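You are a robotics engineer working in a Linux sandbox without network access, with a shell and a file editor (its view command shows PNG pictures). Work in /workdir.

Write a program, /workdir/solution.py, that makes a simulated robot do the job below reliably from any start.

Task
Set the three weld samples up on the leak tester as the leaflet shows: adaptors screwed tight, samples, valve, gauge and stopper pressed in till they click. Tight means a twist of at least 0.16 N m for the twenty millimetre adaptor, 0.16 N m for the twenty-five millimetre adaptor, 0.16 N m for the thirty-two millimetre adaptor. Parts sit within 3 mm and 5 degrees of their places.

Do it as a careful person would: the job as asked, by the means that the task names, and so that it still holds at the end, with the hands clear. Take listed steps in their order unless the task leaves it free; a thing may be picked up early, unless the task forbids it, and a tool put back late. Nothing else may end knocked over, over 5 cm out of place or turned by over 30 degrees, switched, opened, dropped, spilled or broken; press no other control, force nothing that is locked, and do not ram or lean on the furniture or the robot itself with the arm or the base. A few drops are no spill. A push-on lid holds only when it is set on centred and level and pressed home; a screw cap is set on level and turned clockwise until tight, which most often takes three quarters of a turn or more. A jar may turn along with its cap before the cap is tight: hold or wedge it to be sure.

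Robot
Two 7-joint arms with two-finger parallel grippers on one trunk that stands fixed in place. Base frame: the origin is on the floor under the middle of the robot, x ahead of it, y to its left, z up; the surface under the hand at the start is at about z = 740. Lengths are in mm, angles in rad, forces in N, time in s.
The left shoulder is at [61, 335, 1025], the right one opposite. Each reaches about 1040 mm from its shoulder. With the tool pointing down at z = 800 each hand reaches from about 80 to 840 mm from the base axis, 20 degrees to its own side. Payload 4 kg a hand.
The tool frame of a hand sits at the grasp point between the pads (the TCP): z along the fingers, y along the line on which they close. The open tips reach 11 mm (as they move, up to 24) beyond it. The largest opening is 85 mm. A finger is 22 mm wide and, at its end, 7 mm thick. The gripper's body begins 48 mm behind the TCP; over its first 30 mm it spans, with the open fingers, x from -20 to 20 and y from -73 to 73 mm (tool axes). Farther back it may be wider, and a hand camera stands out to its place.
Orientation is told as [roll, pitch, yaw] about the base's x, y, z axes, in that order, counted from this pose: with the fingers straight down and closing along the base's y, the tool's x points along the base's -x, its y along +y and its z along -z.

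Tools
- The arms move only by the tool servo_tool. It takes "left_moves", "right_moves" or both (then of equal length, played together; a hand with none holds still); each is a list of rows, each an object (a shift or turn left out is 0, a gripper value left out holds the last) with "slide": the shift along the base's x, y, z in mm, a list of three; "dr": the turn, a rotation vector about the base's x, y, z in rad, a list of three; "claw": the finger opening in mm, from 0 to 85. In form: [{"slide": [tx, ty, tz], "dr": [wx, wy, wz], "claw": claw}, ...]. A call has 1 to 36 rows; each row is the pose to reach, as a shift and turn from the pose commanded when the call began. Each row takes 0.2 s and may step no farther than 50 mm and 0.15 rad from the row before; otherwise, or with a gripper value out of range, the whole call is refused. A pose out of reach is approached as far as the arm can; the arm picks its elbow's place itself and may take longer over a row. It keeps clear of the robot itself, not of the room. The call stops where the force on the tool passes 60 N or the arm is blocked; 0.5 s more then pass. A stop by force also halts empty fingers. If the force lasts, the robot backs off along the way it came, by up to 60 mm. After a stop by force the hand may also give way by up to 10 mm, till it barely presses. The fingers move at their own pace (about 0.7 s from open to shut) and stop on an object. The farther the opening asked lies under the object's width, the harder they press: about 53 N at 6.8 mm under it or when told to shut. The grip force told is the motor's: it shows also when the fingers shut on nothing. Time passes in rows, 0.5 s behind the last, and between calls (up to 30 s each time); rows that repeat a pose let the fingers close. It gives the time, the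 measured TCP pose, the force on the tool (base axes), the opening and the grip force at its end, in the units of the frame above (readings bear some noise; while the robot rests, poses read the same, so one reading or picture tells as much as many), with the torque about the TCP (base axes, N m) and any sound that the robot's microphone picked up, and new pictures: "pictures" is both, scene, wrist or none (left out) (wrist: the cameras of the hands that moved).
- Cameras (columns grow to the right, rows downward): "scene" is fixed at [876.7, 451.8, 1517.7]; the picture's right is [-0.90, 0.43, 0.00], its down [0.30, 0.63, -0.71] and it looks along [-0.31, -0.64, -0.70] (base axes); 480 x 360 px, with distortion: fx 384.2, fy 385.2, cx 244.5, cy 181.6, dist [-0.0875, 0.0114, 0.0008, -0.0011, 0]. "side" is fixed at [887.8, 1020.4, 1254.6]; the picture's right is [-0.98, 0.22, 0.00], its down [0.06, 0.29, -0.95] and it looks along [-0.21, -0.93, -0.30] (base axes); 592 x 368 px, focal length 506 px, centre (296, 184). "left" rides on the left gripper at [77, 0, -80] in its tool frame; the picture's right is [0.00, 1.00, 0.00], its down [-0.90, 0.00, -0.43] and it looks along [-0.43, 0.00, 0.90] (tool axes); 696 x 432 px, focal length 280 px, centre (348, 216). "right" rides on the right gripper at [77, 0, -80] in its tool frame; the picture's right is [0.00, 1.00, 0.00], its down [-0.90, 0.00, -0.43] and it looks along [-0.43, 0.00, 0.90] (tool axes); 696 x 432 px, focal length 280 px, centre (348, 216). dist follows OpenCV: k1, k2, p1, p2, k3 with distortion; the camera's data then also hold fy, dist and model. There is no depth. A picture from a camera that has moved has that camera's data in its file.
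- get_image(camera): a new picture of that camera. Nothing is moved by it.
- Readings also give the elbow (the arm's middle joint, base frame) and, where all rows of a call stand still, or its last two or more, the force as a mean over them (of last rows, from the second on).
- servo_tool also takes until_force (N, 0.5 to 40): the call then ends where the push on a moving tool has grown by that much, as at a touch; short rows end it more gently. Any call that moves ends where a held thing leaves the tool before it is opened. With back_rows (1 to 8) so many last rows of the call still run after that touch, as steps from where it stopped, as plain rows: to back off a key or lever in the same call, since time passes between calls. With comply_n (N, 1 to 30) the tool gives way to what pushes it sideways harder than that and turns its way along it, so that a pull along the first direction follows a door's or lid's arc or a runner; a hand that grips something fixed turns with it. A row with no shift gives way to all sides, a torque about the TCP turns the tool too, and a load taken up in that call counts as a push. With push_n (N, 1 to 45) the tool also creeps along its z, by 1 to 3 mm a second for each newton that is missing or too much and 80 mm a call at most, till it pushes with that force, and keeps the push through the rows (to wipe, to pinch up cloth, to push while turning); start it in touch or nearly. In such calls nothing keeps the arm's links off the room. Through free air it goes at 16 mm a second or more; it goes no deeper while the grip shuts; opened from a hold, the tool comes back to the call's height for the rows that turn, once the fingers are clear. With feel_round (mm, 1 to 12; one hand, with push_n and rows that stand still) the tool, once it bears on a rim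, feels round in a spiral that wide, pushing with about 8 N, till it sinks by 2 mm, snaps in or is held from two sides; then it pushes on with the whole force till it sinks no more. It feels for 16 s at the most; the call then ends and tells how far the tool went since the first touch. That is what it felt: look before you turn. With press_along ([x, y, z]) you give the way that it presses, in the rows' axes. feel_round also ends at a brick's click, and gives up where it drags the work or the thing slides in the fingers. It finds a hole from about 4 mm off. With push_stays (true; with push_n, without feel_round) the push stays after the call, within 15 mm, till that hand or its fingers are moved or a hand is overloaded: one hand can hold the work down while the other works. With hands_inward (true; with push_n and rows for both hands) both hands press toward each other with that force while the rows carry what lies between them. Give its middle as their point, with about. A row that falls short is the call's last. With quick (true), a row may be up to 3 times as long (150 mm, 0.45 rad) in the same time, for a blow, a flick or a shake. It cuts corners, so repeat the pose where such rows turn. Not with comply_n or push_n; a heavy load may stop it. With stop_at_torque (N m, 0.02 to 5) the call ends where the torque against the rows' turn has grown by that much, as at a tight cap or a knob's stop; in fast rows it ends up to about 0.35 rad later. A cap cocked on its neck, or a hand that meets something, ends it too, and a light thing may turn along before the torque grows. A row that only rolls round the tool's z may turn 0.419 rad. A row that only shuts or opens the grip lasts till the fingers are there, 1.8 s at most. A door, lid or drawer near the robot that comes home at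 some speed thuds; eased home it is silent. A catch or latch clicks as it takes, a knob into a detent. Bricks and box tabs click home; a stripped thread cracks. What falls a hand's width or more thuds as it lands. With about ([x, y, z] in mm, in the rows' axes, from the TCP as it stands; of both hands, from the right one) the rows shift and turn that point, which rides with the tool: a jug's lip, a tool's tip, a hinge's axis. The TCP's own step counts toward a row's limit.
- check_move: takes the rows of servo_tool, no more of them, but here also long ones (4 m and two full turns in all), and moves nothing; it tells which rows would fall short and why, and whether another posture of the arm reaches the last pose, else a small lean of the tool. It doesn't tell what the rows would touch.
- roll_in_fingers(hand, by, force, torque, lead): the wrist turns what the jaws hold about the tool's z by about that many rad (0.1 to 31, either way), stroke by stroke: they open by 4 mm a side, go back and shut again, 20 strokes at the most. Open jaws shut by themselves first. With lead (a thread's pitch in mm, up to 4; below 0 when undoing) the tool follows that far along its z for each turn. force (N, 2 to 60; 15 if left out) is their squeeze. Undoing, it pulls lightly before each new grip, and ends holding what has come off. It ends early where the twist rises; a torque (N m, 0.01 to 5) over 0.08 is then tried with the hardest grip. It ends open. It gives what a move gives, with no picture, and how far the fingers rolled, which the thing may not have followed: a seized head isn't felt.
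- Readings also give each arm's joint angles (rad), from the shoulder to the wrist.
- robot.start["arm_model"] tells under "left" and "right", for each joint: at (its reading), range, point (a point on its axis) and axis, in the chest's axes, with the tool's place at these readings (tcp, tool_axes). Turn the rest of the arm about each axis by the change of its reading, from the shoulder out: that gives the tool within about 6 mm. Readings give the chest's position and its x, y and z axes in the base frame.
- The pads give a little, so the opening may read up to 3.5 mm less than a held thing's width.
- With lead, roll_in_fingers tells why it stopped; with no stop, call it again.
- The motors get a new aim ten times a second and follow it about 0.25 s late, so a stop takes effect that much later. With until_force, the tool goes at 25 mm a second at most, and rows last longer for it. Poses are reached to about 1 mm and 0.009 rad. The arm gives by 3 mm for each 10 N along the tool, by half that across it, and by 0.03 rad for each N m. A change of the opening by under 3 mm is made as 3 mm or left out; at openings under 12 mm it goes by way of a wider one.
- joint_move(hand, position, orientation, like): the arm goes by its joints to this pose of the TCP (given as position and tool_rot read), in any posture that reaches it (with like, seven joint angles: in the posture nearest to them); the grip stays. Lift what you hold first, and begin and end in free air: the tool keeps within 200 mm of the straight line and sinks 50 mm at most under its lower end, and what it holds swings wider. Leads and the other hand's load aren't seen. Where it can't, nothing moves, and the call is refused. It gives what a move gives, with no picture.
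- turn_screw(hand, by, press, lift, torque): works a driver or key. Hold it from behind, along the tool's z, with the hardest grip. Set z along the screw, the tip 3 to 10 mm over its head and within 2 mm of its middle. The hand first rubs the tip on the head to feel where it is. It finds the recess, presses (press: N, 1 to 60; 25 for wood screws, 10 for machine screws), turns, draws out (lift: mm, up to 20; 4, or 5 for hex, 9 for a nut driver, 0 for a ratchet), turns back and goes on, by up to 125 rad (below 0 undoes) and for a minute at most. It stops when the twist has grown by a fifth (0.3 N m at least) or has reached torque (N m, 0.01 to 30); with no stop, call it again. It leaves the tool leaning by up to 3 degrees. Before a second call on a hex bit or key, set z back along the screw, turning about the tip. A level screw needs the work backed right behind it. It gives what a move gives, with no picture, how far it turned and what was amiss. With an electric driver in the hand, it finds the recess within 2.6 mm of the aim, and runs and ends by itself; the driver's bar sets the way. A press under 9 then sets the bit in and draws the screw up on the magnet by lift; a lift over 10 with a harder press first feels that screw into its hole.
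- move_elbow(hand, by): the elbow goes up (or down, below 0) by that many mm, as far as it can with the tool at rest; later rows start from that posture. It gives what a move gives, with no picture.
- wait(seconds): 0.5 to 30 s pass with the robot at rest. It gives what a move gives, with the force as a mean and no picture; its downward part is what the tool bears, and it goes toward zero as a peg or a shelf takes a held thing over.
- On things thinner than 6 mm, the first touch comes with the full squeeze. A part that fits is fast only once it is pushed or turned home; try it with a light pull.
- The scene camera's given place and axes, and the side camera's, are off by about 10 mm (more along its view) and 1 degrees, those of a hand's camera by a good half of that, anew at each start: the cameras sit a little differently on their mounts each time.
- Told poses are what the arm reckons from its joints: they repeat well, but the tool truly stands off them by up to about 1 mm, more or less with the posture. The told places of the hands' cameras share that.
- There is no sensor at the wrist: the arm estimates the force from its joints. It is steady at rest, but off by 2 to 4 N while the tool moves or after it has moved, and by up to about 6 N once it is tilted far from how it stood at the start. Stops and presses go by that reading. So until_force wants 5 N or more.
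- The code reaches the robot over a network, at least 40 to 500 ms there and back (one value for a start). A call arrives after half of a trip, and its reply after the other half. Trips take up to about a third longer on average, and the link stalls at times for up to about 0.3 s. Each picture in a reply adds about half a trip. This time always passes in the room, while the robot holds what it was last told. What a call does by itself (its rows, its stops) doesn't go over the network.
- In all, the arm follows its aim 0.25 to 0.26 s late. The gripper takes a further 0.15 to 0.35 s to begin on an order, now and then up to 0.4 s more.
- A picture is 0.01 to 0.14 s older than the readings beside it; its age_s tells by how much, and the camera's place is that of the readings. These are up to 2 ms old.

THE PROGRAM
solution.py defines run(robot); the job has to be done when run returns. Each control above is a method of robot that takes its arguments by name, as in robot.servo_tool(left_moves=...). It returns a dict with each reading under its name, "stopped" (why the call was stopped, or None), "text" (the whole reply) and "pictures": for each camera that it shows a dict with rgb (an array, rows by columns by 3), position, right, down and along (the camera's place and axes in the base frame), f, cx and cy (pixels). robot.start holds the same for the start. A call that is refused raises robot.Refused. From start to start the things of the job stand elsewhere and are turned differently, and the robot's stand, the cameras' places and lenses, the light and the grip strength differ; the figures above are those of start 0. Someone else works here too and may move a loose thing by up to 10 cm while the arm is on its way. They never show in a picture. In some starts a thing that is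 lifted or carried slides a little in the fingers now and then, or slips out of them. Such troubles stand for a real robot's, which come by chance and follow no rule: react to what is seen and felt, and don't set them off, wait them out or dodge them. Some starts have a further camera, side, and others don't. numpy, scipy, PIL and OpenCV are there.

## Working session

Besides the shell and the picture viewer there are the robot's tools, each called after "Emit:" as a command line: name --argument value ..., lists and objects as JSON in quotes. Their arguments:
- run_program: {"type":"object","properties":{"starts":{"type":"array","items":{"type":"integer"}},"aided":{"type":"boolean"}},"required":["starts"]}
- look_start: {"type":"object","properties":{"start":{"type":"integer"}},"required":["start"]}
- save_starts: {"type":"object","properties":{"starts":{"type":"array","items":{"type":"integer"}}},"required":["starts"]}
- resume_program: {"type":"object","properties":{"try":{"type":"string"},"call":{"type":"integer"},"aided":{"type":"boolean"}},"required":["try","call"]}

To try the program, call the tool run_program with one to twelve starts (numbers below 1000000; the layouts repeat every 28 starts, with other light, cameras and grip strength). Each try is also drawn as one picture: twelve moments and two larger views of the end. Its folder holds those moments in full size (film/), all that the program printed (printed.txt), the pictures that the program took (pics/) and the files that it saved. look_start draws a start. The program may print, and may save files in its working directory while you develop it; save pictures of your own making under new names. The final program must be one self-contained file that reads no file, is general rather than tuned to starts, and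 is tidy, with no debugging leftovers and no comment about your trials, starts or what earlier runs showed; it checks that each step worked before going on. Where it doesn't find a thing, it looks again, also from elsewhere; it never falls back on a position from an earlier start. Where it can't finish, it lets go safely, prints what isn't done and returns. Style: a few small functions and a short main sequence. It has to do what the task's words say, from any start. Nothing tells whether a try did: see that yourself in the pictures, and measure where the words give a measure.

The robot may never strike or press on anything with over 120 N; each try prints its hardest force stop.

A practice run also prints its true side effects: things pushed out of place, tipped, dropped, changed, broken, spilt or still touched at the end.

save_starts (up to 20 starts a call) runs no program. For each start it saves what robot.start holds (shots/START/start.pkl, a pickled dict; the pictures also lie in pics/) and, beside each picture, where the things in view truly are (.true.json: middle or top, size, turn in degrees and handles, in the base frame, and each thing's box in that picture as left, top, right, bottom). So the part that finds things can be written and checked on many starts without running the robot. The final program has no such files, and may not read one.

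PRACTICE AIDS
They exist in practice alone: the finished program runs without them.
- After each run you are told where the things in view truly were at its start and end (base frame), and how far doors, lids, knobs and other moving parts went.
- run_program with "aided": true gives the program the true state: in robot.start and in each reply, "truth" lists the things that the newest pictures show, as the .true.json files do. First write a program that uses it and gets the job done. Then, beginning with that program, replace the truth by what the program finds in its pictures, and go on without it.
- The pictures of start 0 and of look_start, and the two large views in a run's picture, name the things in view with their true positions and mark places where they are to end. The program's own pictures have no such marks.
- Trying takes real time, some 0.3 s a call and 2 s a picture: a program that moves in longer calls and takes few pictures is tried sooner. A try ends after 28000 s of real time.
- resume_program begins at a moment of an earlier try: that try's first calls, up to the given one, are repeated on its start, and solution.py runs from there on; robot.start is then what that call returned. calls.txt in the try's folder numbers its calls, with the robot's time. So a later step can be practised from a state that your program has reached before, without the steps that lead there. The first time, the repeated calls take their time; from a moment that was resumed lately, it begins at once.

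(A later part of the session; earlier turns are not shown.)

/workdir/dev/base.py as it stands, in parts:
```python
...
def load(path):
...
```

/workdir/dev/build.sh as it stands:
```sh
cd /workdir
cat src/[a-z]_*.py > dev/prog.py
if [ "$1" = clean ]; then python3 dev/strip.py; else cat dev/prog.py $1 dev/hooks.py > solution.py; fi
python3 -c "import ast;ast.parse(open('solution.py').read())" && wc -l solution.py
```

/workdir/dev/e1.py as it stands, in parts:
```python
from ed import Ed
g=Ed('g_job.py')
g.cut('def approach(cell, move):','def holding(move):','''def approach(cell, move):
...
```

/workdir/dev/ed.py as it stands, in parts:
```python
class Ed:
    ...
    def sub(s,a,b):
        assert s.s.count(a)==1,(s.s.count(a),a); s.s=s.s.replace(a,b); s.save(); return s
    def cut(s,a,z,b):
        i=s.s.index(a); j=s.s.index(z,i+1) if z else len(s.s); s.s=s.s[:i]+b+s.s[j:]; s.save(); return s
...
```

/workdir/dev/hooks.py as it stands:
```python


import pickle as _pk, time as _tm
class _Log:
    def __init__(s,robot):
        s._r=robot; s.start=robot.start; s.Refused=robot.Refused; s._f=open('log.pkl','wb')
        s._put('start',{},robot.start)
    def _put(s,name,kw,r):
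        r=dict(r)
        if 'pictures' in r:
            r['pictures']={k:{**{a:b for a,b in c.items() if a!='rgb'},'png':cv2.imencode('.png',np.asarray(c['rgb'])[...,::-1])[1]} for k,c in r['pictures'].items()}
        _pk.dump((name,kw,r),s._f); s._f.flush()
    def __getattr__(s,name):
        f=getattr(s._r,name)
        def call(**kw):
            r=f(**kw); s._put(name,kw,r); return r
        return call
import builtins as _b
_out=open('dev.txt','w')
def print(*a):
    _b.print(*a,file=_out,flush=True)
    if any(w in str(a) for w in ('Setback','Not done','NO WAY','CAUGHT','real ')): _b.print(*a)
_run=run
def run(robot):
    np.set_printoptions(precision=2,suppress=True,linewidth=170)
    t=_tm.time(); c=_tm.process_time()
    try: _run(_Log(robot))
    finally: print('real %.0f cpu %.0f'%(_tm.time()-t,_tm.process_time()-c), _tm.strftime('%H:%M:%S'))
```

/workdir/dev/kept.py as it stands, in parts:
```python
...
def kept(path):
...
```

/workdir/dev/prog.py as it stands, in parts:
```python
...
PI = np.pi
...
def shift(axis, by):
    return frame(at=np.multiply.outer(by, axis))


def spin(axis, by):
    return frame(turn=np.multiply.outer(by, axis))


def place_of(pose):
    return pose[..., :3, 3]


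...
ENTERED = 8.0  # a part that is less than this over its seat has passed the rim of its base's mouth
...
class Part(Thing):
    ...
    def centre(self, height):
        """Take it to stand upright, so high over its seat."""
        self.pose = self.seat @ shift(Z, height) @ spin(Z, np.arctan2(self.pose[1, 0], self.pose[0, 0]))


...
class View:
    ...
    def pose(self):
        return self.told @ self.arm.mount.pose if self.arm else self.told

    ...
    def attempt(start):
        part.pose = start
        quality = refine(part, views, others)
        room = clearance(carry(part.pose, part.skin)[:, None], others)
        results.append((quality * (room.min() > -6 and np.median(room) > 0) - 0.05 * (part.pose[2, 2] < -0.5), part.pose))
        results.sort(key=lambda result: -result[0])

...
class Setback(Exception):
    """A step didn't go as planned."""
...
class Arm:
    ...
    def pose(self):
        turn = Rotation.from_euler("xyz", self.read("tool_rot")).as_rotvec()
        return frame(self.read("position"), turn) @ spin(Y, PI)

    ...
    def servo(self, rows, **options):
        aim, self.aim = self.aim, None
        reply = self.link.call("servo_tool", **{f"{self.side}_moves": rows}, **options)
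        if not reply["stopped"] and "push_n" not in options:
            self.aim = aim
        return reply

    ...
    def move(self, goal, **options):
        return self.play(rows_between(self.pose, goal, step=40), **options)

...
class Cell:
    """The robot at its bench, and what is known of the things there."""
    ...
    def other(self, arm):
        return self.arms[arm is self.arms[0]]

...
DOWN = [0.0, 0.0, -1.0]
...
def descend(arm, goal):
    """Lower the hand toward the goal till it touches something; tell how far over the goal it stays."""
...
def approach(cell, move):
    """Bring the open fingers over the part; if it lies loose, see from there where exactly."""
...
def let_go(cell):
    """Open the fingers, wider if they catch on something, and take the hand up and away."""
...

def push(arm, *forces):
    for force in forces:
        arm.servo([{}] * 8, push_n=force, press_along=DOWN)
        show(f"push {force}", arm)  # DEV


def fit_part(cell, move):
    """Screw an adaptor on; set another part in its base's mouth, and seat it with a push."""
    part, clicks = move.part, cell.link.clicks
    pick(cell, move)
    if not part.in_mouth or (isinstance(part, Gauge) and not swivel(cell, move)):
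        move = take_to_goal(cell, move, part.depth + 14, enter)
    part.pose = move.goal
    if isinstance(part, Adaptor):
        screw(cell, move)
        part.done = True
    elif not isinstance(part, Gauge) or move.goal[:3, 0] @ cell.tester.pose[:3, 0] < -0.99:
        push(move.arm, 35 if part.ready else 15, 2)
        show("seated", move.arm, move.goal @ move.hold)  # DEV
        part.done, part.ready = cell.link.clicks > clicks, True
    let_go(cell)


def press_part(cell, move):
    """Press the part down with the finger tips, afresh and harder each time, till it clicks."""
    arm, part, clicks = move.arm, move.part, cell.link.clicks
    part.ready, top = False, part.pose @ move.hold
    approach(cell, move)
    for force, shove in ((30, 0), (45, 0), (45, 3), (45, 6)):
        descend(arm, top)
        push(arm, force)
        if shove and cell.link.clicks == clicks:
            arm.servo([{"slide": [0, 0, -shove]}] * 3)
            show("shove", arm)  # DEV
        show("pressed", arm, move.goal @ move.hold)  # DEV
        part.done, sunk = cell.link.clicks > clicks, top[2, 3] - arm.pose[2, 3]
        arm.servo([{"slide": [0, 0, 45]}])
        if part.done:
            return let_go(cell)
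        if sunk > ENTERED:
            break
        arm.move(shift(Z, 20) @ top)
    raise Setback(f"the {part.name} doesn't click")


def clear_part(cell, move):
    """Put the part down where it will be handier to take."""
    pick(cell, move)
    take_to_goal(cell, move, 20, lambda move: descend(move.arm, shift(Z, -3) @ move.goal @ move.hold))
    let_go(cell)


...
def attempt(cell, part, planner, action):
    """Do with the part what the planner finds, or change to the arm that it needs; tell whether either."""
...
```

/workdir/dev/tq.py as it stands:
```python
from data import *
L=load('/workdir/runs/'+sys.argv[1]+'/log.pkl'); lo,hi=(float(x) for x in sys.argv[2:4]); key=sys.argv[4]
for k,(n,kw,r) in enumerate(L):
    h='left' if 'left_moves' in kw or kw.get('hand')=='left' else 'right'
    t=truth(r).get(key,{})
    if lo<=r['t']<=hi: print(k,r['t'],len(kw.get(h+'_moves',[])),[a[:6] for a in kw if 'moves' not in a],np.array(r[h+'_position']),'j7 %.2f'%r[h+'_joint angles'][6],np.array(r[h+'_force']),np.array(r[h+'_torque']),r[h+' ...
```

```bash
cd /workdir/dev; cat exp.py | head -70; cat mk_exp.py; grep -v "turn \|found\|seen" ../runs/022_start12/dev.txt | awk '/fit_part valve/{f=1} f' | cut -c1-150 | head -14;  python3 tq.py 022_start11 1385 1440 val | cut -c1-170; python3 tq.py 022_start12 790 830 val | cut -c1-170
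```

```text
KNOWN={(534.0, 101.0, 1004.0): (0, [[632.7721, -175.0377, 739.9926, 0.0, 0.0, -0.7916], [782.8951, -344.0353, 740.0, 0.0, 0.0, -0.7932], [627.1489, -16.7862, 755.9313, -0.1097, -1.4875, -0.1188], [606.9758, 63.3177, 752.4531, -1.7777, -0.5917, -1.9094], [859.285, -104.3307, 749.944, -0.4716, -1.4298, -0.5143], [958.474, -120.0936, 739.9926, 0.0, 0.0, 2.8283], [418.491, -172.5436, 739.9926, 0.0, 0.0, -1.2566], [498.6649, -189.6045, 739.9926, -0.0, -0.0, -1.8849], [606.2177, -132.5295, 754.281, 0.1938, -1.5446, 0.1972], [634.5339, -253.5927, 759.6172, 1.3216, 1.2622, -1.19], [357.8699, -356.1277, 739.9926, 0.0, 0.0, 0.3143]]), (435.0, 147.0, 1081.0): (1, [[634.3739, -102.6569, 739.9902, 0.0, 0.0, -0.7855], [776.8364, -270.1546, 740.0, 0.0, 0.0, -0.7989], [621.7098, 50.8235, 755.9289, 0.8742, -1.2991, 0.9475], [821.0617, 206.9791, 752.4507, -0.452, -1.4498, -0.4855], [696.8334, 127.5223, 749.9416, 0.2398, -1.4703, 0.2615], [452.8991, -120.5424, 739.9902, 0.0, 0.0, 3.1411], [493.125, 6.3271, 739.9902, 0.0, 0.0, 2.514], [313.6282, -238.9059, 739.9902, 0.0, 0.0, -0.9422], [767.657, -143.6107, 754.2786, -0.9538, -1.3322, -0.9706], [536.1731, -290.6656, 759.6149, -1.5198, 1.1134, 1.3684], [422.5742, -55.3117, 739.9902, 0.0, 0.0, 1.2569]]), (498.0, 218.0, 1058.0): (2, [[619.8447, -26.3682, 740.0024, 0.0, 0.0, -0.0011], [844.2643, -24.9855, 740.0, 0.0, 0.0, 0.0099], [457.3678, -64.7459, 755.9411, -0.6, -1.402, -0.6502], [776.5843, 250.7196, 752.4629, -0.3006, -1.4776, -0.3228], [592.5911, 282.2971, 749.9538, -0.2563, -1.4683, -0.2795], [684.5221, 136.3539, 740.0024, 0.0, 0.0, 2.828], [455.3262, 262.3693, 740.0024, -0.0, -0.0, -2.5123], [433.0381, -136.3939, 740.0024, -0.0, -0.0, -2.1989], [654.5915, 8.3043, 754.2908, 2.0721, -0.2549, 2.1085], [574.5886, -73.9974, 759.627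, 1.6852, 0.9642, -1.5174], [632.183, -171.3746, 747.0024, 0.0, 0.0, 1.2565]]), (420.0, 187.0, 1102.0): (3, [[632.7648, 39.0501, 739.9901, 0.0, 0.0, -0.7868], [810.5652, -101.1991, 740.0, 0.0, 0.0, -0.7726], [548.4418, 23.4145, 755.9288, -1.594, -0.7869, -1.7276], [528.2391, 205.9443, 752.4506, 1.2178, -1.1161, 1.308], [850.9914, 106.3232, 749.9415, 0.6731, -1.3721, 0.7341], [627.1186, 222.3486, 739.9901, 0.0, 0.0, 2.2001], [803.9265, 104.1245, 739.9901, 0.0, 0.0, -0.3139], [668.1056, 173.5351, 739.9901, 0.0, 0.0, 2.8278], [446.5916, -251.3184, 754.2785, -2.1513, -0.1064, -2.1892], [711.5868, 4.7413, 759.6147, -1.981, -0.6228, -1.7837], [471.7446, 74.6943, 739.9901, 0.0, 0.0, 0.3142]]), (442.0, 127.0, 1086.0): (4, [[619.6727, -25.5063, 739.9979, 0.0, 0.0, -0.001], [836.8169, -12.3867, 740.0, 0.0, 0.0, 0.0104], [555.8344, 90.0171, 755.9365, 1.0043, -1.2348, 1.0884], [664.3201, 10.8502, 752.4583, -1.2449, -1.0974, -1.3371], [540.1339, 291.8329, 749.9492, 1.9602, -0.3028, 2.1376], [475.9473, 281.3628, 739.9979, 0.0, 0.0, 2.8284], [695.0447, -70.3443, 739.9979, 0.0, 0.0, 1.8846], [514.6805, -76.7856, 739.9979, -0.0, -0.0, -2.5127], [571.3541, -216.2468, 754.2862, 0.1159, -1.5502, 0.118], [645.0832, -229.3564, 759.6225, -2.0084, 0.585, 1.8083], [450.1693, -244.2807, 739.9979, 0.0, 0.0, 0.3143]]), (416.0, 196.0, 1092.0): (5, [[633.3355, 38.9147, 739.9961, 0.0, 0.0, -0.7843], [753.1728, -110.1636, 740.0, 0.0, 0.0, -0.6882], [989.4588, 137.3479, 755.9348, 0.2969, -1.4691, 0.3218], [524.5264, 76.5717, 752.4566, -0.1519, -1.4938, -0.1631], [575.5218, 140.0349, 749.9474, -0.2215, -1.4723, -0.2416], [493.3529, -70.0309, 739.9961, 0.0, 0.0, -0.9432], [411.152, 26.5818, 739.9961, 0.0, 0.0, 2.199], [603.05, 233.5161, 739.9961, 0.0, 0.0, 0.6291], [318.5115, -85.7886, 754.2844, 1.9107, -0.5081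, 1.9443], [527.8615, 7.243, 759.6207, -0.7877, 1.5358, 0.7093], [510.9606, -246.0942, 739.9961, 0.0, 0.0, 0.943]]), (492.0, 231.0, 1046.0): (6, [[520.2438, -24.969, 740.0038, 0.0, 0.0, 0.0002], [740.1976, -7.2314, 740.0, 0.0, 0.0, 0.0122], [655.7101, 283.461, 755.9425, -0.1105, -1.4875, -0.1197], [623.4657, 179.0111, 752.4642, 0.0517, -1.4987, 0.0555], [603.0024, 80.3007, 749.9551, 0.8346, -1.3098, 0.9101], [368.102, -181.2675, 740.0038, -0.0, -0.0, -3.1413], [471.4317, 25.5321, 740.0038, 0.0, 0.0, 1.8851], [386.41, 93.3949, 740.0038, -0.0, -0.0, -1.8844], [365.9672, -25.7546, 754.2921, 0.55, -1.4818, 0.5596], [446.1649, -56.5903, 759.6284, 1.6078, 1.0371, -1.4476], [597.1876, -65.16, 740.0038, 0.0, 0.0, 0.943]]), (519.0, 160.0, 1040.0): (7, [[669.3392, 2.9044, 739.981, 0.0, 0.0, -0.7844], [795.9696, -169.3948, 740.0, 0.0, 0.0, -0.7374], [681.3838, 305.8538, 755.9197, 1.3034, -1.0436, 1.4126], [541.0793, 59.8181, 752.4415, 1.5977, -0.7965, 1.7161], [1013.0652, 75.9762, 749.9323, -0.0518, -1.4836, -0.0565], [507.7835, -5.4281, 739.981, -0.0, -0.0, -1.5708], [638.1195, 151.2059, 739.981, -0.0, -0.0, -2.5124], [426.5141, -231.4639, 739.981, -0.0, -0.0, -2.8267], [545.9685, -164.4952, 754.2693, 2.1464, -0.1161, 2.1842], [531.6856, 154.0911, 759.6056, 1.1186, 1.3861, -1.0072], [418.143, -17.5251, 739.981, 0.0, 0.0, 0.9428]]), (414.0, 201.0, 1087.0): (8, [[632.9721, 39.8759, 739.9907, 0.0, 0.0, -0.7846], [789.8739, -116.8308, 740.0, 0.0, 0.0, -0.7839], [832.1228, 108.8551, 755.9294, 0.0437, -1.49, 0.0474], [723.8435, 211.1107, 752.4511, 0.1849, -1.4911, 0.1986], [500.5699, 98.8362, 749.942, 1.4248, -0.9377, 1.5538], [536.8211, 204.8384, 739.9907, 0.0, 0.0, 0.6291], [564.807, 126.7435, 739.9907, 0.0, 0.0, 0.3154], [401.9971, 66.2078, 739.9907, 0.0, 0.0, 1.8855], [354.4777, -40.5402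, 754.279, -0.4989, -1.4946, -0.5077], [387.6057, -132.1821, 759.6153, -2.3056, 0.0661, 2.076], [505.9413, -256.5945, 739.9907, 0.0, 0.0, -0.6279]]), (491.0, 571.0, 1027.0): (9, [[419.8207, 425.1131, 740.0015, 0.0, 0.0, 0.002], [619.7194, 431.128, 740.0, 0.0, 0.0, 0.0008], [296.6813, 706.8706, 755.9402, -0.7841, -1.3376, -0.8497], [239.1884, 415.3448, 752.462, -1.7673, -0.6047, -1.8983], [468.4148, 402.1847, 740.0015, 0.0, 0.0, 0.9423], [402.3448, 758.2129, 740.0015, -0.0, -0.0, -3.1408], [479.8652, 271.8497, 740.0015, 0.0, 0.0, 1.5708], [271.2076, 525.6332, 740.0015, 0.0, 0.0, -0.3138], [269.0547, 271.6707, 754.2899, 0.2333, -1.5406, 0.2374], [287.2841, 264.5031, 759.6261, 0.3724, 1.6449, -0.3353], [241.7675, 319.7451, 740.0015, 0.0, 0.0, 0.3142]]), (420.0, 188.0, 1090.0): (10, [[470.4284, 25.8669, 739.9969, 0.0, 0.0, 0.0015], [690.5626, 44.3529, 740.0, 0.0, 0.0, 0.0054], [306.696, 329.6627, 755.9356, -1.4208, -0.9495, -1.5398], [535.798, 100.3279, 752.4574, -1.1489, -1.1612, -1.234], [284.4388, 190.0204, 749.9482, 1.1093, -1.1675, 1.2097], [407.1991, 180.8477, 739.9969, -0.0, -0.0, -2.8266], [354.2803, -139.9986, 739.9969, 0.0, 0.0, -1.2565], [486.7413, -148.239, 739.9969, 0.0, 0.0, 1.8851], [285.8367, -25.3804, 754.2852, 2.177, -0.0537, 2.2153], [494.3754, -255.085, 759.6215, 0.777, 1.5397, -0.6997], [538.8484, -67.0392, 739.9969, 0.0, 0.0, 0.6284]]), (415.0, 198.0, 1088.0): (11, [[633.2235, 38.6913, 739.9985, 0.0, 0.0, -0.7865], [773.9781, -104.9134, 740.0, 0.0, 0.0, -0.7447], [740.5817, 80.2038, 755.9371, 0.6392, -1.3898, 0.6928], [635.1873, 225.0985, 752.4589, -0.7641, -1.3552, -0.8207], [707.582, 166.7397, 756.9498, 1.7026, -0.6581, 1.8567], [504.6253, 145.2195, 739.9985, 0.0, 0.0, 1.2572], [940.4687, 112.995, 739.9985, 0.0, 0.0, 1.5717], [601.2147, 135.6002, 739.9985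, 0.0, 0.0, 1.2572], [401.5446, -119.9852, 754.2868, 0.6072, -1.4659, 0.6179], [456.886, 14.4006, 759.6231, -0.5137, 1.617, 0.4626], [521.6128, -251.356, 739.9985, 0.0, 0.0, 0.9431]]), (449.0, 100.0, 1088.0): (12, [[669.4077, -68.9326, 740.012, 0.0, 0.0, -0.7876], [824.9875, -226.8168, 740.0, 0.0, 0.0, -0.7895], [829.2929, 182.8165, 755.9507, -0.7746, -1.3414, -0.8395], [675.1534, 58.8362, 752.4725, -0.3885, -1.4628, -0.4173], [637.8585, 174.5607, 749.9634, 1.8856, -0.4181, 2.0563], [497.5094, -104.3581, 740.012, 0.0, 0.0, -0.6278], [649.0221, -185.5132, 740.012, 0.0, 0.0, -0.9428], [595.8244, 7.9644, 740.012, 0.0, 0.0, 1.8856], [496.9384, -323.1264, 754.3004, -0.078, -1.5519, -0.0794], [580.0576, -310.9954, 759.6366, 2.0068, 0.5871, -1.807], [359.8841, -188.6153, 740.012, 0.0, 0.0, 0.3142]]), (436.0, 144.0, 1064.0): (13, [[519.4919, 76.1577, 739.993, 0.0, 0.0, 0.0002], [741.737, 75.4526, 740.0, 0.0, 0.0, -0.0009], [348.8659, 233.5574, 755.9316, 1.9924, -0.2619, 2.1593], [624.9374, 207.2366, 752.4534, -0.4276, -1.455, -0.4593], [384.0359, 138.8394, 749.9443, 2.0274, -0.1878, 2.2109], [444.5021, -96.6701, 739.993, 0.0, 0.0, -1.2562], [346.4235, -14.4737, 739.993, 0.0, 0.0, 0.0007], [350.6637, -243.6983, 739.993, 0.0, 0.0, -0.3136], [403.2817, 58.8384, 754.2813, 1.6062, -0.8672, 1.6344], [590.2506, -65.9599, 758.2056, 2.1353, 0.4424, -1.9752], [644.8354, -248.3688, 739.993, 0.0, 0.0, 0.3147]]), (442.0, 609.0, 1076.0): (14, [[419.4722, 374.7248, 740.006, 0.0, 0.0, 0.0022], [642.8314, 356.0943, 740.0, 0.0, 0.0, 0.0027], [519.1589, 480.3435, 755.9447, -0.5614, -1.4132, -0.6085], [298.2907, 389.9994, 752.4665, 1.1271, -1.1747, 1.2107], [272.6318, 556.6727, 749.9573, -1.1789, -1.1235, -1.2856], [368.7814, 541.7118, 740.006, 0.0, 0.0, 2.8272], [389.9134, 705.9388, 740.006, -0.0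, -0.0, -2.8269], [262.133, 41.1855, 740.006, 0.0, 0.0, -1.2565], [251.124, 290.8181, 754.2944, 0.8281, -1.3883, 0.8427], [408.0148, 21.0979, 759.6306, -2.031, 0.5528, 1.8287], [293.8212, 452.425, 740.006, 0.0, 0.0, 0.9427]]), (448.0, 102.0, 1065.0): (15, [[520.1417, -24.6564, 739.9933, 0.0, 0.0, 0.0004], [741.3964, -24.69, 740.0, 0.0, 0.0, 0.0014], [622.7359, 39.8777, 755.932, -0.7751, -1.3412, -0.84], [666.3037, 242.15, 752.4538, 2.064, -0.1536, 2.2169], [443.9934, 24.7377, 749.9447, -0.8512, -1.3025, -0.9282], [386.6717, -190.3172, 739.9933, -0.0, -0.0, -2.8281], [346.8671, 22.8477, 739.9933, -0.0, -0.0, -1.8847], [424.6379, -104.8609, 739.9933, -0.0, -0.0, -1.8851], [374.0008, -69.5461, 754.2817, 0.3081, -1.5311, 0.3136], [554.8947, -174.3367, 759.6179, -0.797, 1.5324, 0.7176], [491.0424, -196.3866, 739.9933, 0.0, 0.0, 0.3146]]), (442.0, 547.0, 1085.0): (16, [[519.1016, 325.4214, 739.9985, 0.0, 0.0, 0.0016], [738.3943, 314.4541, 740.0, 0.0, 0.0, 0.0115], [455.0589, 523.5857, 755.9372, 2.0102, -0.2314, 2.1786], [365.7338, 409.6445, 752.459, -0.6022, -1.4107, -0.6468], [483.7591, 650.1825, 749.9499, -0.0751, -1.4829, -0.0819], [440.6568, 390.5313, 739.9985, -0.0, -0.0, -2.8272], [429.6874, 163.2238, 739.9985, -0.0, -0.0, -1.571], [586.609, 217.7656, 739.9985, 0.0, 0.0, -0.3144], [338.9823, 155.7323, 754.2869, -1.4786, -0.9853, -1.5046], [599.7037, 11.9391, 759.6232, -2.2355, 0.2112, 2.0129], [383.3907, 1.338, 739.9985, 0.0, 0.0, 0.6285]]), (431.0, 446.0, 1093.0): (17, [[418.6383, 524.6508, 740.0013, 0.0, 0.0, -0.0001], [633.3001, 559.3384, 740.0, 0.0, 0.0, 0.0654], [467.2721, 531.275, 755.94, -1.2049, -1.1138, -1.3058], [516.0322, 897.0531, 752.4617, 1.5553, -0.8391, 1.6705], [412.2496, 654.6551, 753.7454, -0.9447, -1.3406, -0.958], [327.1168, 376.427, 740.0013, 0.0, 0.0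, 1.571], [253.633, 851.1551, 740.0013, 0.0, 0.0, -1.2558], [299.204, 578.946, 740.0013, -0.0, -0.0, -1.8844], [265.3735, 262.5983, 754.2896, 1.1805, -1.2064, 1.2013], [331.2159, 444.1568, 759.6259, -0.7665, 1.5434, 0.6901], [417.0523, 198.0799, 740.0013, 0.0, 0.0, 0.3144]]), (412.0, 203.0, 1091.0): (18, [[667.2258, 3.3411, 739.9891, 0.0, 0.0, -0.7853], [823.2562, -153.4676, 740.0, 0.0, 0.0, -0.7862], [755.1368, 273.2454, 755.9277, -0.4653, -1.4376, -0.5043], [638.4969, 143.4627, 752.4495, 2.0974, -0.0893, 2.2528], [826.8727, -5.6531, 749.9404, -0.7274, -1.3528, -0.7932], [600.9483, 191.1663, 739.9891, 0.0, 0.0, 2.5137], [766.0281, -8.3392, 739.9891, 0.0, 0.0, -0.3145], [592.5791, 50.5205, 739.9891, 0.0, 0.0, -0.3135], [493.0899, -257.7165, 754.2774, -0.8748, -1.3685, -0.8902], [467.5061, 42.3444, 759.6137, 0.9995, 1.447, -0.9], [616.3329, -116.2536, 739.9891, 0.0, 0.0, -0.6283]]), (458.0, 606.0, 1060.0): (19, [[568.8274, 424.9889, 739.9977, 0.0, 0.0, 0.0006], [772.8765, 389.0336, 740.0, 0.0, 0.0, -0.0316], [430.4145, 570.466, 755.9364, -1.9534, -0.3261, -2.117], [726.3548, 612.8691, 752.4582, -1.121, -1.1785, -1.2041], [507.5582, 563.0867, 751.2198, -2.042, -0.0572, -2.3317], [462.6059, 354.1833, 739.9977, -0.0, -0.0, -1.8848], [520.4184, 456.4397, 739.9977, 0.0, 0.0, 0.0001], [454.6899, 457.8052, 739.9977, -0.0, -0.0, -1.8845], [636.6184, 130.7573, 754.2861, 2.0301, -0.3264, 2.0658], [570.6784, 221.3031, 759.6223, -2.2095, 0.2607, 1.9894], [587.3846, 103.6549, 739.9977, 0.0, 0.0, 0.3146]]), (527.0, 130.0, 1008.0): (20, [[520.0321, -23.6553, 739.9951, 0.0, 0.0, 0.001], [741.5468, -23.9277, 740.0, 0.0, 0.0, 0.0017], [452.0333, -62.7846, 755.9337, 0.0551, -1.4897, 0.0598], [482.7146, 325.1461, 752.4555, 0.0847, -1.4976, 0.091], [423.5719, 179.1475, 749.9464, 1.1167, -1.163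, 1.2178], [598.2689, -144.7534, 739.9951, 0.0, 0.0, 3.1416], [457.0439, -147.3691, 739.9951, 0.0, 0.0, 0.6282], [347.9183, -295.3112, 739.9951, 0.0, 0.0, -1.2562], [475.1941, -300.1489, 754.2834, 1.3704, -1.0737, 1.3946], [592.443, 77.5601, 759.6197, 1.5102, 1.1213, -1.3598], [346.2238, -221.2164, 739.9951, 0.0, 0.0, 0.3146]]), (420.0, 504.0, 1073.0): (21, [[420.4527, 425.4556, 739.9827, 0.0, 0.0, 0.0015], [626.427, 397.3424, 740.0, 0.0, 0.0, 0.0458], [322.4858, 510.3879, 755.9214, -1.558, -0.8233, -1.6885], [367.4248, 612.5042, 752.4432, -2.1253, -0.0326, -2.2828], [266.1199, 420.7208, 749.9341, 0.9294, -1.2661, 1.0135], [550.826, 752.9723, 739.9827, 0.0, 0.0, -1.2561], [345.7908, 419.0109, 739.9827, -0.0, -0.0, -2.8269], [277.3617, 574.1991, 739.9827, -0.0, -0.0, -3.1413], [539.2449, 223.7975, 754.2711, -0.1223, -1.5498, -0.1245], [357.0335, 215.7275, 759.6073, -1.5194, -1.1137, -1.3681], [277.487, 273.7918, 739.9827, 0.0, 0.0, 0.9427]]), (452.0, 83.0, 1064.0): (22, [[631.8639, -174.2955, 739.9875, 0.0, 0.0, -0.7876], [817.7319, -285.4319, 740.0, 0.0, 0.0, -0.8628], [729.5966, 164.927, 755.9262, 1.895, -0.4159, 2.0537], [629.9389, 82.9078, 752.448, 1.4884, -0.9022, 1.5987], [808.5324, -56.8284, 749.9388, -0.3602, -1.4526, -0.3929], [543.0033, -28.8193, 739.9875, 0.0, 0.0, -0.6264], [528.1686, -151.4339, 739.9875, -0.0, -0.0, -3.1414], [429.8538, -157.5266, 739.9875, 0.0, 0.0, -0.9423], [300.1386, -249.3321, 754.2758, 2.1453, -0.1183, 2.1831], [509.5355, -303.7634, 759.6121, -1.5292, 1.1056, 1.3769], [596.4798, -449.8628, 739.9875, 0.0, 0.0, 0.0004]]), (425.0, 175.0, 1073.0): (23, [[632.6537, 38.1947, 739.9954, 0.0, 0.0, -0.7861], [789.3282, -118.9657, 740.0, 0.0, 0.0, -0.7853], [846.5795, 106.9841, 755.934, -0.5246, -1.4231, -0.5685], [657.7222, 151.8263, 752.4558, -1.9081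, -0.4132, -2.0495], [609.2822, 156.8129, 749.9467, 0.3353, -1.4569, 0.3657], [645.0785, -69.1112, 739.9954, -0.0, -0.0, -3.1413], [791.9867, 336.5968, 739.9954, -0.0, -0.0, -3.1402], [409.0081, 83.5511, 739.9954, -0.0, -0.0, -1.8843], [451.6526, -188.5183, 754.2837, -0.5186, -1.4898, -0.5278], [560.7654, -244.0477, 759.62, 2.044, 0.5338, -1.8404], [466.5574, -11.3487, 739.9954, 0.0, 0.0, 1.2569]]), (467.0, 590.0, 1058.0): (24, [[470.8634, 376.2252, 739.9813, 0.0, 0.0, 0.0019], [700.7471, 402.6441, 740.0, 0.0, 0.0, -0.0001], [397.6182, 578.6192, 755.92, 2.0086, -0.2341, 2.1769], [466.2988, 755.4487, 752.4418, 1.322, -1.041, 1.42], [396.499, 313.7395, 749.9327, 1.4133, -0.9475, 1.5412], [359.2929, 414.278, 739.9813, 0.0, 0.0, 1.257], [619.9982, 707.4648, 739.9813, 0.0, 0.0, -1.2564], [315.9122, 328.5332, 739.9813, 0.0, 0.0, -0.6279], [513.7323, 414.2854, 754.2697, -1.3085, -1.12, -1.3315], [600.9301, 64.4442, 759.6059, -1.6964, 0.9531, 1.5275], [410.2625, 58.7426, 739.9813, 0.0, 0.0, 0.3144]]), (422.0, 182.0, 1092.0): (25, [[667.2813, 73.8748, 739.9837, 0.0, 0.0, -0.786], [851.455, -58.5938, 740.0, 0.0, 0.0, -0.7547], [771.2087, 258.1951, 755.9224, 1.3321, -1.0217, 1.4436], [701.7237, 377.0346, 752.4442, 1.299, -1.0583, 1.3953], [582.4526, 230.9342, 749.9351, -1.9293, -0.3521, -2.1039], [794.5832, 99.2184, 739.9837, 0.0, 0.0, -0.6277], [535.2889, 158.1463, 739.9837, 0.0, 0.0, -0.3135], [535.6555, -215.362, 739.9837, 0.0, 0.0, 1.5713], [412.1289, -97.4618, 754.2721, 0.7907, -1.4033, 0.8046], [515.315, 73.8594, 759.6083, -1.9089, 0.7167, 1.7188], [676.6026, -17.22, 739.9837, 0.0, 0.0, 0.6285]]), (487.0, 241.0, 1014.0): (26, [[633.5115, 38.3134, 739.9949, 0.0, 0.0, -0.786], [782.3747, -83.1767, 740.0, 0.0, 0.0, -0.8126], [903.5003, 184.384, 755.9336, -1.0271, -1.2224, -1.1131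], [510.9036, 172.2615, 752.4554, 2.0241, -0.2259, 2.1741], [630.7103, 228.1959, 749.9463, 2.0315, -0.1802, 2.2154], [461.2186, 71.9565, 739.9949, 0.0, 0.0, 3.1411], [410.7939, 11.7482, 739.9949, 0.0, 0.0, 2.8275], [558.5712, 65.8772, 739.9949, 0.0, 0.0, 0.9427], [484.3805, -32.1613, 754.2833, 0.77, -1.4113, 0.7836], [446.9623, -197.9988, 759.6195, 0.9934, 1.4499, -0.8945], [337.8336, -117.694, 739.9949, 0.0, 0.0, 1.2571]]), (386.0, 565.0, 1006.0): (27, [[469.5667, 375.1029, 740.0024, 0.0, 0.0, 0.001], [691.1546, 375.3192, 740.0, 0.0, 0.0, -0.0002], [404.606, 532.4286, 755.9411, 0.1009, -1.488, 0.1094], [316.3039, 790.696, 752.4629, 1.3355, -1.0307, 1.4345], [642.0483, 708.6586, 749.9538, 1.0496, -1.2026, 1.1446], [544.3632, 498.5237, 740.0024, 0.0, 0.0, 1.8842], [518.8704, 410.3218, 740.0024, 0.0, 0.0, 0.3135], [331.3632, 260.0319, 740.0024, 0.0, 0.0, -0.942], [332.0419, 455.1206, 754.2908, 0.9114, -1.3521, 0.9275], [656.3024, 64.6063, 759.627, -1.729, 0.9203, 1.5568], [541.4209, 305.7371, 740.0024, 0.0, 0.0, 1.2574]])}
KEYS='s32 s25 s20 a32 a25 a20 val gau sto'.split()
NAMES=dict(zip(KEYS,['thirty-two millimetre weld sample','twenty-five millimetre weld sample','twenty millimetre weld sample','thirty-two millimetre adaptor','twenty-five millimetre adaptor','twenty millimetre adaptor','bleed valve','pressure gauge','blanking stopper']))
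def known_cell(robot):
    cell=Cell(robot); key=min(KNOWN,key=lambda k:norm(np.subtract(k,robot.start['left_position']))); s,poses=KNOWN[key]
    for t,p in zip([cell.tester,cell.leaflet]+cell.parts,poses): t.pose=frame(p[:3],p[3:])
    cell.by=dict(zip(KEYS,cell.parts)); return s,cell
def true(cell,k): return [np.array(t['centre']) for t in cell.link.reading['truth'] if t['name']==NAMES[k]][0]
def run(robot):
    s,cell=known_cell(robot); T=cell.tester.pose[:3,:3]
    jobs={19:[('gau',56,[0,1,0],30,6),('gau',56,[-1,0,0],25,12),('a25',0,[-1,0,0],20,6)],27:[('a25',0,[.7,.7,0],20,6),('sto',0,[0,-1,0],20,10),('val',19,[-1,0,0],30,6)],17:[('s32',70,[1,0,0],32,6),('s32',70,[0,1,0],25,8),('a32',0,[-1,0,0],20,6)],24:[('val',19,[1,0,0],28,6),('s32',70,[0,1,0],32,6),('gau',56,[0,1,0],25,6)]}[s]
    for k,h,way,dist,force in jobs:
        part=cell.by[k]; way=T@unit(np.array(way,float))
        top=place_of(part.pose@shift(Z,h))+100*Z
        gap=0
        if k[0]=='a': gap=part.shape[2].hole*2+1; top[2]=772
        else: top=top-Z*cast(top,top[None]-Z,part.solids)[0][0]
        if k in('val','s32'): top=top-way*5
        head=np.arctan2(way[1],way[0]); body=skin(hand_solids(gap),15)
        arm=min(cell.arms,key=lambda a:norm(a.shoulder-top)); cell.work_with(arm); arm.raise_elbow()
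        for turn in (0,PI):
            tool=frame(top)@spin(Z,head+turn)@spin(Y,PI)@shift(Z,-finger_reach(gap))
            if clearance(carry(tool,body[-400:])[None],cell.obstacles(part))[0]<3: continue
            w=arm.route(arm.pose,arm.angles,shift(Z,40)@tool,cell.obstacles(),body)
            if w: break
        else: print('no way',k); continue
        arm.run(w[0],gap); arm.move(shift(Z,12)@tool); a=true(cell,k)
        arm.move(shift(Z,-3)@tool,until_force=5); show(k+' touch',arm,tool)
        arm.servo([{}]*3,push_n=force,press_along=DOWN); show('push',arm,tool); b=true(cell,k)
        n=int(dist/3); arm.servo([{'slide':(way*dist*(i+1)/n).tolist()} for i in range(n)],push_n=force,press_along=DOWN); show('slide',arm,tool); c=true(cell,k)
        arm.move(shift(Z,50)@arm.pose); arm.servo([{}]*8,pictures='wrist'); d=true(cell,k)
        print('  ',k,dist,'moved',(b-a)@T,(c-a)@T,(d-a)@T); part.pose=frame(d-part.middle)@part.pose
        cell.withdraw(arm)
from bed import *
C={}
for s in range(28):
    c=bed(s); C[tuple(np.round(c.link.robot.start['left_position']).tolist())]=(s,[np.round(np.r_[place_of(t.pose),turn_of(t.pose)],4).tolist() for t in [c.tester,c.leaflet]+c.parts])
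open('known.txt','w').write('KNOWN='+repr(C)+'''
KEYS='s32 s25 s20 a32 a25 a20 val gau sto'.split()
NAMES=dict(zip(KEYS,['thirty-two millimetre weld sample','twenty-five millimetre weld sample','twenty millimetre weld sample','thirty-two millimetre adaptor','twenty-five millimetre adaptor','twenty millimetre adaptor','bleed valve','pressure gauge','blanking stopper']))
def known_cell(robot):
    cell=Cell(robot); key=min(KNOWN,key=lambda k:norm(np.subtract(k,robot.start['left_position']))); s,poses=KNOWN[key]
    for t,p in zip([cell.tester,cell.leaflet]+cell.parts,poses): t.pose=frame(p[:3],p[3:])
    cell.by=dict(zip(KEYS,cell.parts)); return s,cell
def true(cell,k): return [np.array(t['centre']) for t in cell.link.reading['truth'] if t['name']==NAMES[k]][0]
''')
print(len(C))
774 fit_part valve left 30 2.5 [29. 60.]
  again 0.5 1.8
  descend 789.2 [ 0.46  0.3  -0.45] F [-1.5 -0.2 -2.5] T 0.01 gap 38.4 0.1  
  in hand 0.28 0.31 [-1.81 -0.09  1.62] 2.0
  in hand 0.12 0.4 [-2.67 -0.02 -0.32] 0.9
  in hand 0.39 0.39 [0.15 0.05 0.18] -0.0
  descend 807.1 [-0.33  0.23  6.42] F [-3.3 -1.  -5. ] T 0.08 gap 30.0 46.8 (left hand): the force on the too 
  descend 808.3 [-0.53  0.03  6.12] F [-3.3 -1.2 -4.4] T 0.02 gap 30.0 46.4 (left hand): the force on the too 
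  push 15 810.5 [719.4  -7.2 927.2] F [-5.   0.6 13.7] T -0.02 gap 30.0 48.0  
  push 2 812.6 [719.1  -7.2 927.3] F [-1.1 -0.6  1.7] T 0.03 gap 30.0 47.8  
  seated 812.6 [1.47 0.63 1.82] F [-1.1 -0.6  1.7] T 0.03 gap 30.0 47.8  
820 press_part valve left 19.0 0.7 [17. 17.]
  descend 827.9 [1.44 0.5  4.05] F [-1.4  0.9  4. ] T 0.12 gap 18.8 0.2  
  descend 828.7 [1.44 0.5  4.05] F [-1.3  0.9  4.2] T 0.1 gap 18.8 0.1  
510 1385.0 12 [] [ 449.7  132.9 1076.4] j7 -0.58 [ 1.5  0.5 -1. ] [-0.06 -0.03  0.03] 0.0   [ 380. -142.  755.] 45.0 89
511 1388.9 13 [] [405.2 -19.7 946.4] j7 0.38 [ 0.3 -0.6  0.1] [ 0.04 -0.14  0.03] 37.8   [ 380. -142.  755.] 45.0 89
512 1391.9 12 [] [ 364.6 -158.1  828.6] j7 1.23 [ 0.2 -0.6  0.5] [ 0.05  0.11 -0.01] 37.8   [ 380. -142.  755.] 45.0 89
513 1392.7 1 ['pictur'] [ 364.6 -158.1  828.9] j7 1.23 [ 0.1 -0.6  0.4] [0.06 0.1  0.  ] 37.8   [ 380. -142.  755.] 45.0 89
514 1393.7 1 [] [ 364.6 -158.3  809.1] j7 1.22 [ 0.6 -1.1  0.1] [-0.02 -0.01 -0.02] 37.8   [ 380. -142.  755.] 45.0 89
515 1395.7 1 ['until_'] [ 364.6 -158.2  773.9] j7 1.21 [ 0.5 -0.5  0.6] [-0.16 -0.01 -0.19] 37.8   [ 380. -142.  755.] 45.0 89
516 1396.9 1 [] [ 364.7 -158.3  774. ] j7 1.21 [ 0.5 -0.6  0.6] [-0.19 -0.01 -0.18] 30.0   [ 380. -142.  755.] 29.0 89
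517 1397.7 1 ['pictur'] [ 364.7 -158.3  774. ] j7 1.21 [ 0.5 -0.5  0.7] [-0.15 -0.03 -0.19] 30.0   [ 380. -142.  755.] 29.0 89
518 1401.2 14 [] [ 494.8  -46.5 1070. ] j7 1.65 [ 2.2 -0.8 -2.1] [-0.11  0.06 -0.18] 30.0   [ 506.  -40. 1044.] 103.0 60
519 1404.6 13 [] [692.  120.  938.5] j7 2.50 [ 2.1 -0.1 -2.6] [-0.31 -0.32 -0.28] 30.0   [696. 102. 916.] 104.0 2
520 1405.4 1 ['pictur'] [691.9 120.2 938.5] j7 2.50 [ 2.1 -0.2 -2.4] [-0.3  -0.32 -0.27] 30.0   [696. 102. 916.] 104.0 2
521 1407.4 1 ['until_'] [692.3 120.5 920.7] j7 2.52 [ 2.6  0.7 -1.6] [-0.33 -0.34 -0.35] 30.0 row 1   [697. 102. 898.] 104.0 1
522 1408.5 1 ['until_'] [692.2 120.5 920.8] j7 2.53 [ 3.3  0.  -1.4] [-0.27 -0.27 -0.43] 30.0 row 1   [697. 102. 898.] 105.0 1
523 1410.7 8 ['push_n', 'press_'] [692.5 120.3 916.8] j7 2.53 [ 0.8  1.8 14.3] [-0.34 -0.24 -0.49] 30.0   [697. 102. 895.] 104.0 0
524 1412.9 8 ['push_n', 'press_'] [692.3 119.9 917. ] j7 2.53 [ 5.4 -0.5  2.5] [-0.21 -0.41 -0.52] 30.0   [697. 102. 895.] 105.0 1
525 1415.0 1 [] [692.2 119.9 916.8] j7 2.53 [ 3.4 -0.2 -1.1] [-0.12 -0.28 -0.5 ] 38.6   [697. 102. 895.] 105.0 1
526 1417.0 1 ['until_'] [691.5 120.3 950.9] j7 2.48 [ 2.4  0.6 -1.4] [-0.33 -0.25 -0.27] 38.6   [697. 102. 895.] 105.0 1
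527 1420.8 12 [] [520.3  67.1 971.5] j7 2.37 [ 1.5  0.8 -1.7] [-0.36 -0.12 -0.24] 38.6   [697. 102. 895.] 105.0 1
528 1423.6 11 [] [ 473.7  189.5 1075.9] j7 2.31 [ 1.1 -0.1  0.8] [-0.05  0.13 -0.04] 38.6   [697. 102. 895.] 105.0 1
529 1427.8 12 [] [ 588.9  144.6 1038.5] j7 1.10 [ 1.1 -0.9 -1.5] [ 0.17  0.05 -0.19] 18.7   [697. 102. 895.] 105.0 1
530 1430.8 12 [] [ 704.3  100.7 1000.4] j7 -0.10 [ 2.2 -0.2 -0.9] [-0.03  0.26 -0.12] 18.7   [697. 102. 895.] 105.0 1
531 1431.7 1 [] [704.5 101.1 981. ] j7 -0.09 [ 1.8 -1.2 -0.3] [ 0.06  0.27 -0.14] 18.7   [697. 102. 895.] 105.0 1
532 1433.7 1 ['until_'] [704.1 100.8 949.6] j7 -0.09 [ 0.5 -0.9  4.7] [ 0.31  0.01 -0.24] 18.7   [697. 102. 895.] 105.0 1
533 1434.5 1 ['until_'] [704.1 100.8 949.6] j7 -0.09 [ 0.4 -0.9  4.9] [ 0.29  0.01 -0.24] 18.7   [697. 102. 895.] 105.0 1
534 1436.7 8 ['push_n', 'press_'] [708.3 100.5 948.2] j7 -0.08 [ 1.4 -0.1 29.1] [ 0.26  0.1  -0.19] 18.7   [699. 102. 894.] 104.0 6
535 1438.3 1 [] [704.1 101.  965.2] j7 -0.09 [ 1.1 -1.4 -0.5] [ 0.24  0.07 -0.19] 18.7   [697. 102. 894.] 105.0 2
536 1439.8 1 [] [704.2 101.  963.6] j7 -0.09 [ 1.2 -1.5 -0.3] [ 0.26  0.03 -0.21] 18.7   [697. 102. 894.] 105.0 2
311 791.2 1 [] [ 433.2 -315.   771.5] j7 1.58 [-1.7 -0.2 -2.3] [ 0.01 -0.42  0.  ] 30.0   [ 467. -319.  755.] -18.0 89
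312 792.0 1 ['pictur'] [ 433.2 -315.   771.5] j7 1.58 [-1.6 -0.2 -2.4] [ 0.01 -0.38 -0.02] 30.0   [ 467. -319.  755.] -17.0 89
313 796.4 18 [] [ 558.8 -178.4  990.3] j7 0.29 [-2.5 -1.2 -5.5] [ 0.16 -0.68 -0.01] 30.0   [ 581. -156.  971.] 142.0 77
314 800.3 17 [] [716.2  -9.6 950.7] j7 -1.82 [-2.2 -0.8 -4.4] [ 0.06 -0.57 -0.25] 30.0   [732.  -5. 917.] -166.0 0
315 801.1 1 ['pictur'] [716.3  -8.6 948.5] j7 -1.82 [-2.4 -0.6 -6. ] [ 0.   -0.83 -0.23] 30.0   [732.  -4. 915.] -166.0 0
316 803.6 5 [] [716.9  -9.1 950.8] j7 -1.78 [-3.1 -1.6 -6.6] [ 0.22 -0.82 -0.11] 30.0   [732.  -5. 917.] -165.0 1
317 805.1 1 ['pictur'] [717.3  -7.5 950.2] j7 -1.78 [-3.  -1.8 -6.6] [ 0.1  -0.89  0.04] 30.0   [733.  -4. 917.] -165.0 1
318 807.1 1 ['until_'] [717.3  -7.6 931.9] j7 -1.82 [-3.3 -1.  -5. ] [ 0.18 -0.79  0.08] 30.0 row 1   [733.  -4. 898.] -165.0 1
319 808.3 1 ['until_'] [717.1  -7.8 931.6] j7 -1.82 [-3.3 -1.2 -4.4] [ 0.21 -0.81  0.02] 30.0 row 1   [732.  -4. 898.] -165.0 1
320 810.5 8 ['push_n', 'press_'] [719.4  -7.2 927.2] j7 -1.85 [-5.   0.6 13.7] [ 0.26 -0.98 -0.02] 30.0   [734.  -3. 894.] -165.0 4
321 812.6 8 ['push_n', 'press_'] [719.1  -7.2 927.3] j7 -1.84 [-1.1 -0.6  1.7] [ 0.11 -1.01  0.03] 30.0   [734.  -3. 894.] -165.0 4
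322 814.2 1 [] [719.2  -7.1 927.3] j7 -1.84 [-3.1 -1.2 -4.5] [ 0.04 -0.84 -0.09] 37.9   [734.  -3. 894.] -165.0 4
323 816.2 1 ['until_'] [717.3  -8.4 956.3] j7 -1.75 [-2.5  0.1 -4.9] [ 0.02 -0.86 -0.4 ] 37.9   [734.  -3. 894.] -165.0 4
324 820.4 18 [] [ 444.9  125.7 1077.5] j7 -1.67 [-0.2  1.2 -1.2] [-0.19  0.04 -0.1 ] 37.9   [734.  -3. 894.] -165.0 4
325 825.0 18 [] [ 736.3   -5.2 1000.9] j7 0.05 [-0.7  1.6 -1.5] [-0.42 -0.22 -0.18] 18.8   [734.  -3. 894.] -165.0 4
326 826.0 1 [] [735.6  -4.9 980.8] j7 0.05 [-1.4  0.2 -1.5] [-0.13 -0.26  0.1 ] 18.8   [734.  -3. 894.] -165.0 4
327 827.9 1 ['until_'] [736.   -5.2 949.6] j7 0.05 [-1.4  0.9  4. ] [-0.13 -0.07  0.12] 18.8   [734.  -3. 894.] -165.0 4
328 828.7 1 ['until_'] [736.   -5.2 949.6] j7 0.05 [-1.3  0.9  4.2] [-0.12 -0.03  0.1 ] 18.8   [734.  -3. 894.] -165.0 4
```

```bash
cd /workdir/dev; cat > e3.py <<'E'
from ed import Ed
g=Ed('g_job.py')
g.cut('def push(arm, *forces):','def fit_part(cell, move):','''def push(arm, spot, forces, until_click=False):
    """Push down with one force after the other, keeping over the spot while the arm gives sideways."""
    clicks, aside, give = arm.link.clicks, np.zeros(3), np.zeros(3)
    for force in forces:
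        rows = [{"slide": (share * (-give * force - aside)).tolist()} for share in (0.4, 0.7, 0.9, 1, 1, 1, 1)]
        stopped = arm.servo(rows, push_n=force, press_along=DOWN)["stopped"]
        show(f"push {force}", arm, spot)  # DEV
        if stopped or (until_click and arm.link.clicks > clicks):
            break
        aside = -give * force
        give = (place_of(arm.pose - spot) - aside) * [1, 1, 0] / force


def wiggle(arm, force, width):
    """Rock the part under the finger tips in a spiral, out and in again, to free it if it is canted."""
    share = np.linspace(0, 1, 36)
    path = place_of(spin(Z, 6 * PI * share) @ shift(X, width * np.sin(PI * share)))
    arm.servo([{"slide": point.tolist()} for point in path], push_n=force, press_along=DOWN)
    show(f"wiggle {force}", arm)  # DEV


''')
g.sub("push(move.arm, 35 if part.ready else 15, 2)","push(move.arm, move.goal @ move.hold, (9, 16, 24, 32, 2) if part.ready else (9, 16, 2))")
g.cut('def press_part(cell, move):','def clear_part(cell, move):','''def press_part(cell, move):
    """Press the part down with the finger tips, ever harder, till it clicks."""
    arm, part, clicks = move.arm, move.part, cell.link.clicks
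    part.ready, top = False, part.pose @ move.hold
    approach(cell, move)
    for width, shove in ((0, 0), (3, 3), (5, 6)):
        descend(arm, top)
        if width:
            push(arm, top, (10, 17, 24))
            wiggle(arm, 24, width)
        push(arm, top, (10, 17, 24, 31, 38, 45), until_click=True)
        if shove and cell.link.clicks == clicks:
            arm.servo([{"slide": [0, 0, -shove]}] * 3)
            show("shove", arm)  # DEV
        part.done, sunk = cell.link.clicks > clicks, top[2, 3] - arm.pose[2, 3]
        arm.servo([{"slide": [0, 0, 45]}])
        if part.done:
            return let_go(cell)
        if sunk > ENTERED:
            break
        arm.move(shift(Z, 20) @ top)
    raise Setback(f"the {part.name} doesn't click")


''')
E
python3 e3.py; sh build.sh
cat > resume_lib.py <<'E'

import pickle
KEYS='s32 s25 s20 a32 a25 a20 val gau sto'.split()
NAMES=dict(zip(KEYS,['thirty-two millimetre weld sample','twenty-five millimetre weld sample','twenty millimetre weld sample','thirty-two millimetre adaptor','twenty-five millimetre adaptor','twenty millimetre adaptor','bleed valve','pressure gauge','blanking stopper']))
def resumed(robot,runs):
    global guess_bench, View
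    for run in runs:
        f=open(f'/workdir/runs/{run}/log.pkl','rb'); L=[]
        while True:
            try: L.append(pickle.load(f))
            except EOFError: break
        now=[r for n,kw,r in L if norm(np.subtract(r['left_position']+r['right_position'],robot.start['left_position']+robot.start['right_position']))<1 and abs(r['t']-robot.start['t'])<30]
        if now: break
    f=open(f'/workdir/runs/{run}/kept.pkl','rb'); K=[]
    while True:
        try: K.append(pickle.load(f))
        except EOFError: break
    k=[k for k in K if k[1]<=now[0]['t']][-1]
    live=robot.start; robot.start=dict(L[0][2],pictures={k:None for k in('scene','left','right')})
    old=guess_bench,View; guess_bench=lambda v:k[5]; View=lambda *a:None
    cell=Cell(robot); guess_bench,View=old
    cell.link.reading=live; cell.leaflet.pose=k[6]
    for p,q in zip(cell.parts,k[7]): p.pose=q
    cell.arm=[a for a in cell.arms if a.side==k[2]][0]; cell.arm.mount.pose=k[8]; cell.parked=cell.other(cell.arm)
    for a in cell.arms: a.calibrated=True
    cell.by=dict(zip(KEYS,cell.parts))
    for p in cell.parts: p.done=bool(p.in_mouth)
    global show
    old_show=show
    def show(tag,arm,goal=None):
        t=[t for t in cell.link.reading.get('truth',[]) if t['name']==NAMES[cell.watch]]
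        old_show(tag+(' <%s tilt %s>'%(t[0]['centre'],t[0].get('tilt')) if t else ''),arm,goal)
    return cell
E
cat > x1.py <<'E'
def run(robot):
    cell=resumed(robot,['022_start1','022_start11','022_start12']); cell.watch='val'
    p=cell.by['val']; p.centre(0); p.done=False; p.ready=True
    for _ in range(2):
        if not p.done: attempt(cell,p,plan_pressing,press_part)
    cell.arm.servo([{}]*3); show('end',cell.arm)
E
cat > xb.sh <<'E'
cd /workdir/dev; sh build.sh >/dev/null; cat prog.py resume_lib.py $1 hooks.py | sed "s/if any(w in str(a) for w in/if True or any(w in str(a) for w in/" > ../solution.py
E
sh xb.sh x1.py; python3 -c "
from data import *
L=load('/workdir/runs/022_start1/log.pkl'); print([t for t in L[358][2]['truth'] if 'valve' in t['name']])"; grep -n "def truth" -A8 base.py
```

```text
1520 solution.py
[{'name': 'bleed valve', 'centre': [698.0, -40.0, 895.0], 'size': [30.0, 30.0, 58.0], 'yaw': 11.0, 'tilt': 2, 'foot_top_z': [865.0, 925.0]}]
42:def truth(r): return {SHORT[t['name']]:t for t in r.get('truth',[])}
43-def toolR(yaw,pitch=0,roll=0): return Rot.from_euler('xyz',[roll,pitch,yaw]).as_matrix()@R0
44-def load(path):
45-    out=[]
46-    with open(path,'rb') as f:
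47-        while True:
48-            try: e=pickle.load(f)
49-            except EOFError: break
50-            for c in e[2].get('pictures',{}).values(): c['rgb']=cv2.imdecode(c.pop('png'),1)[...,::-1].copy()
```

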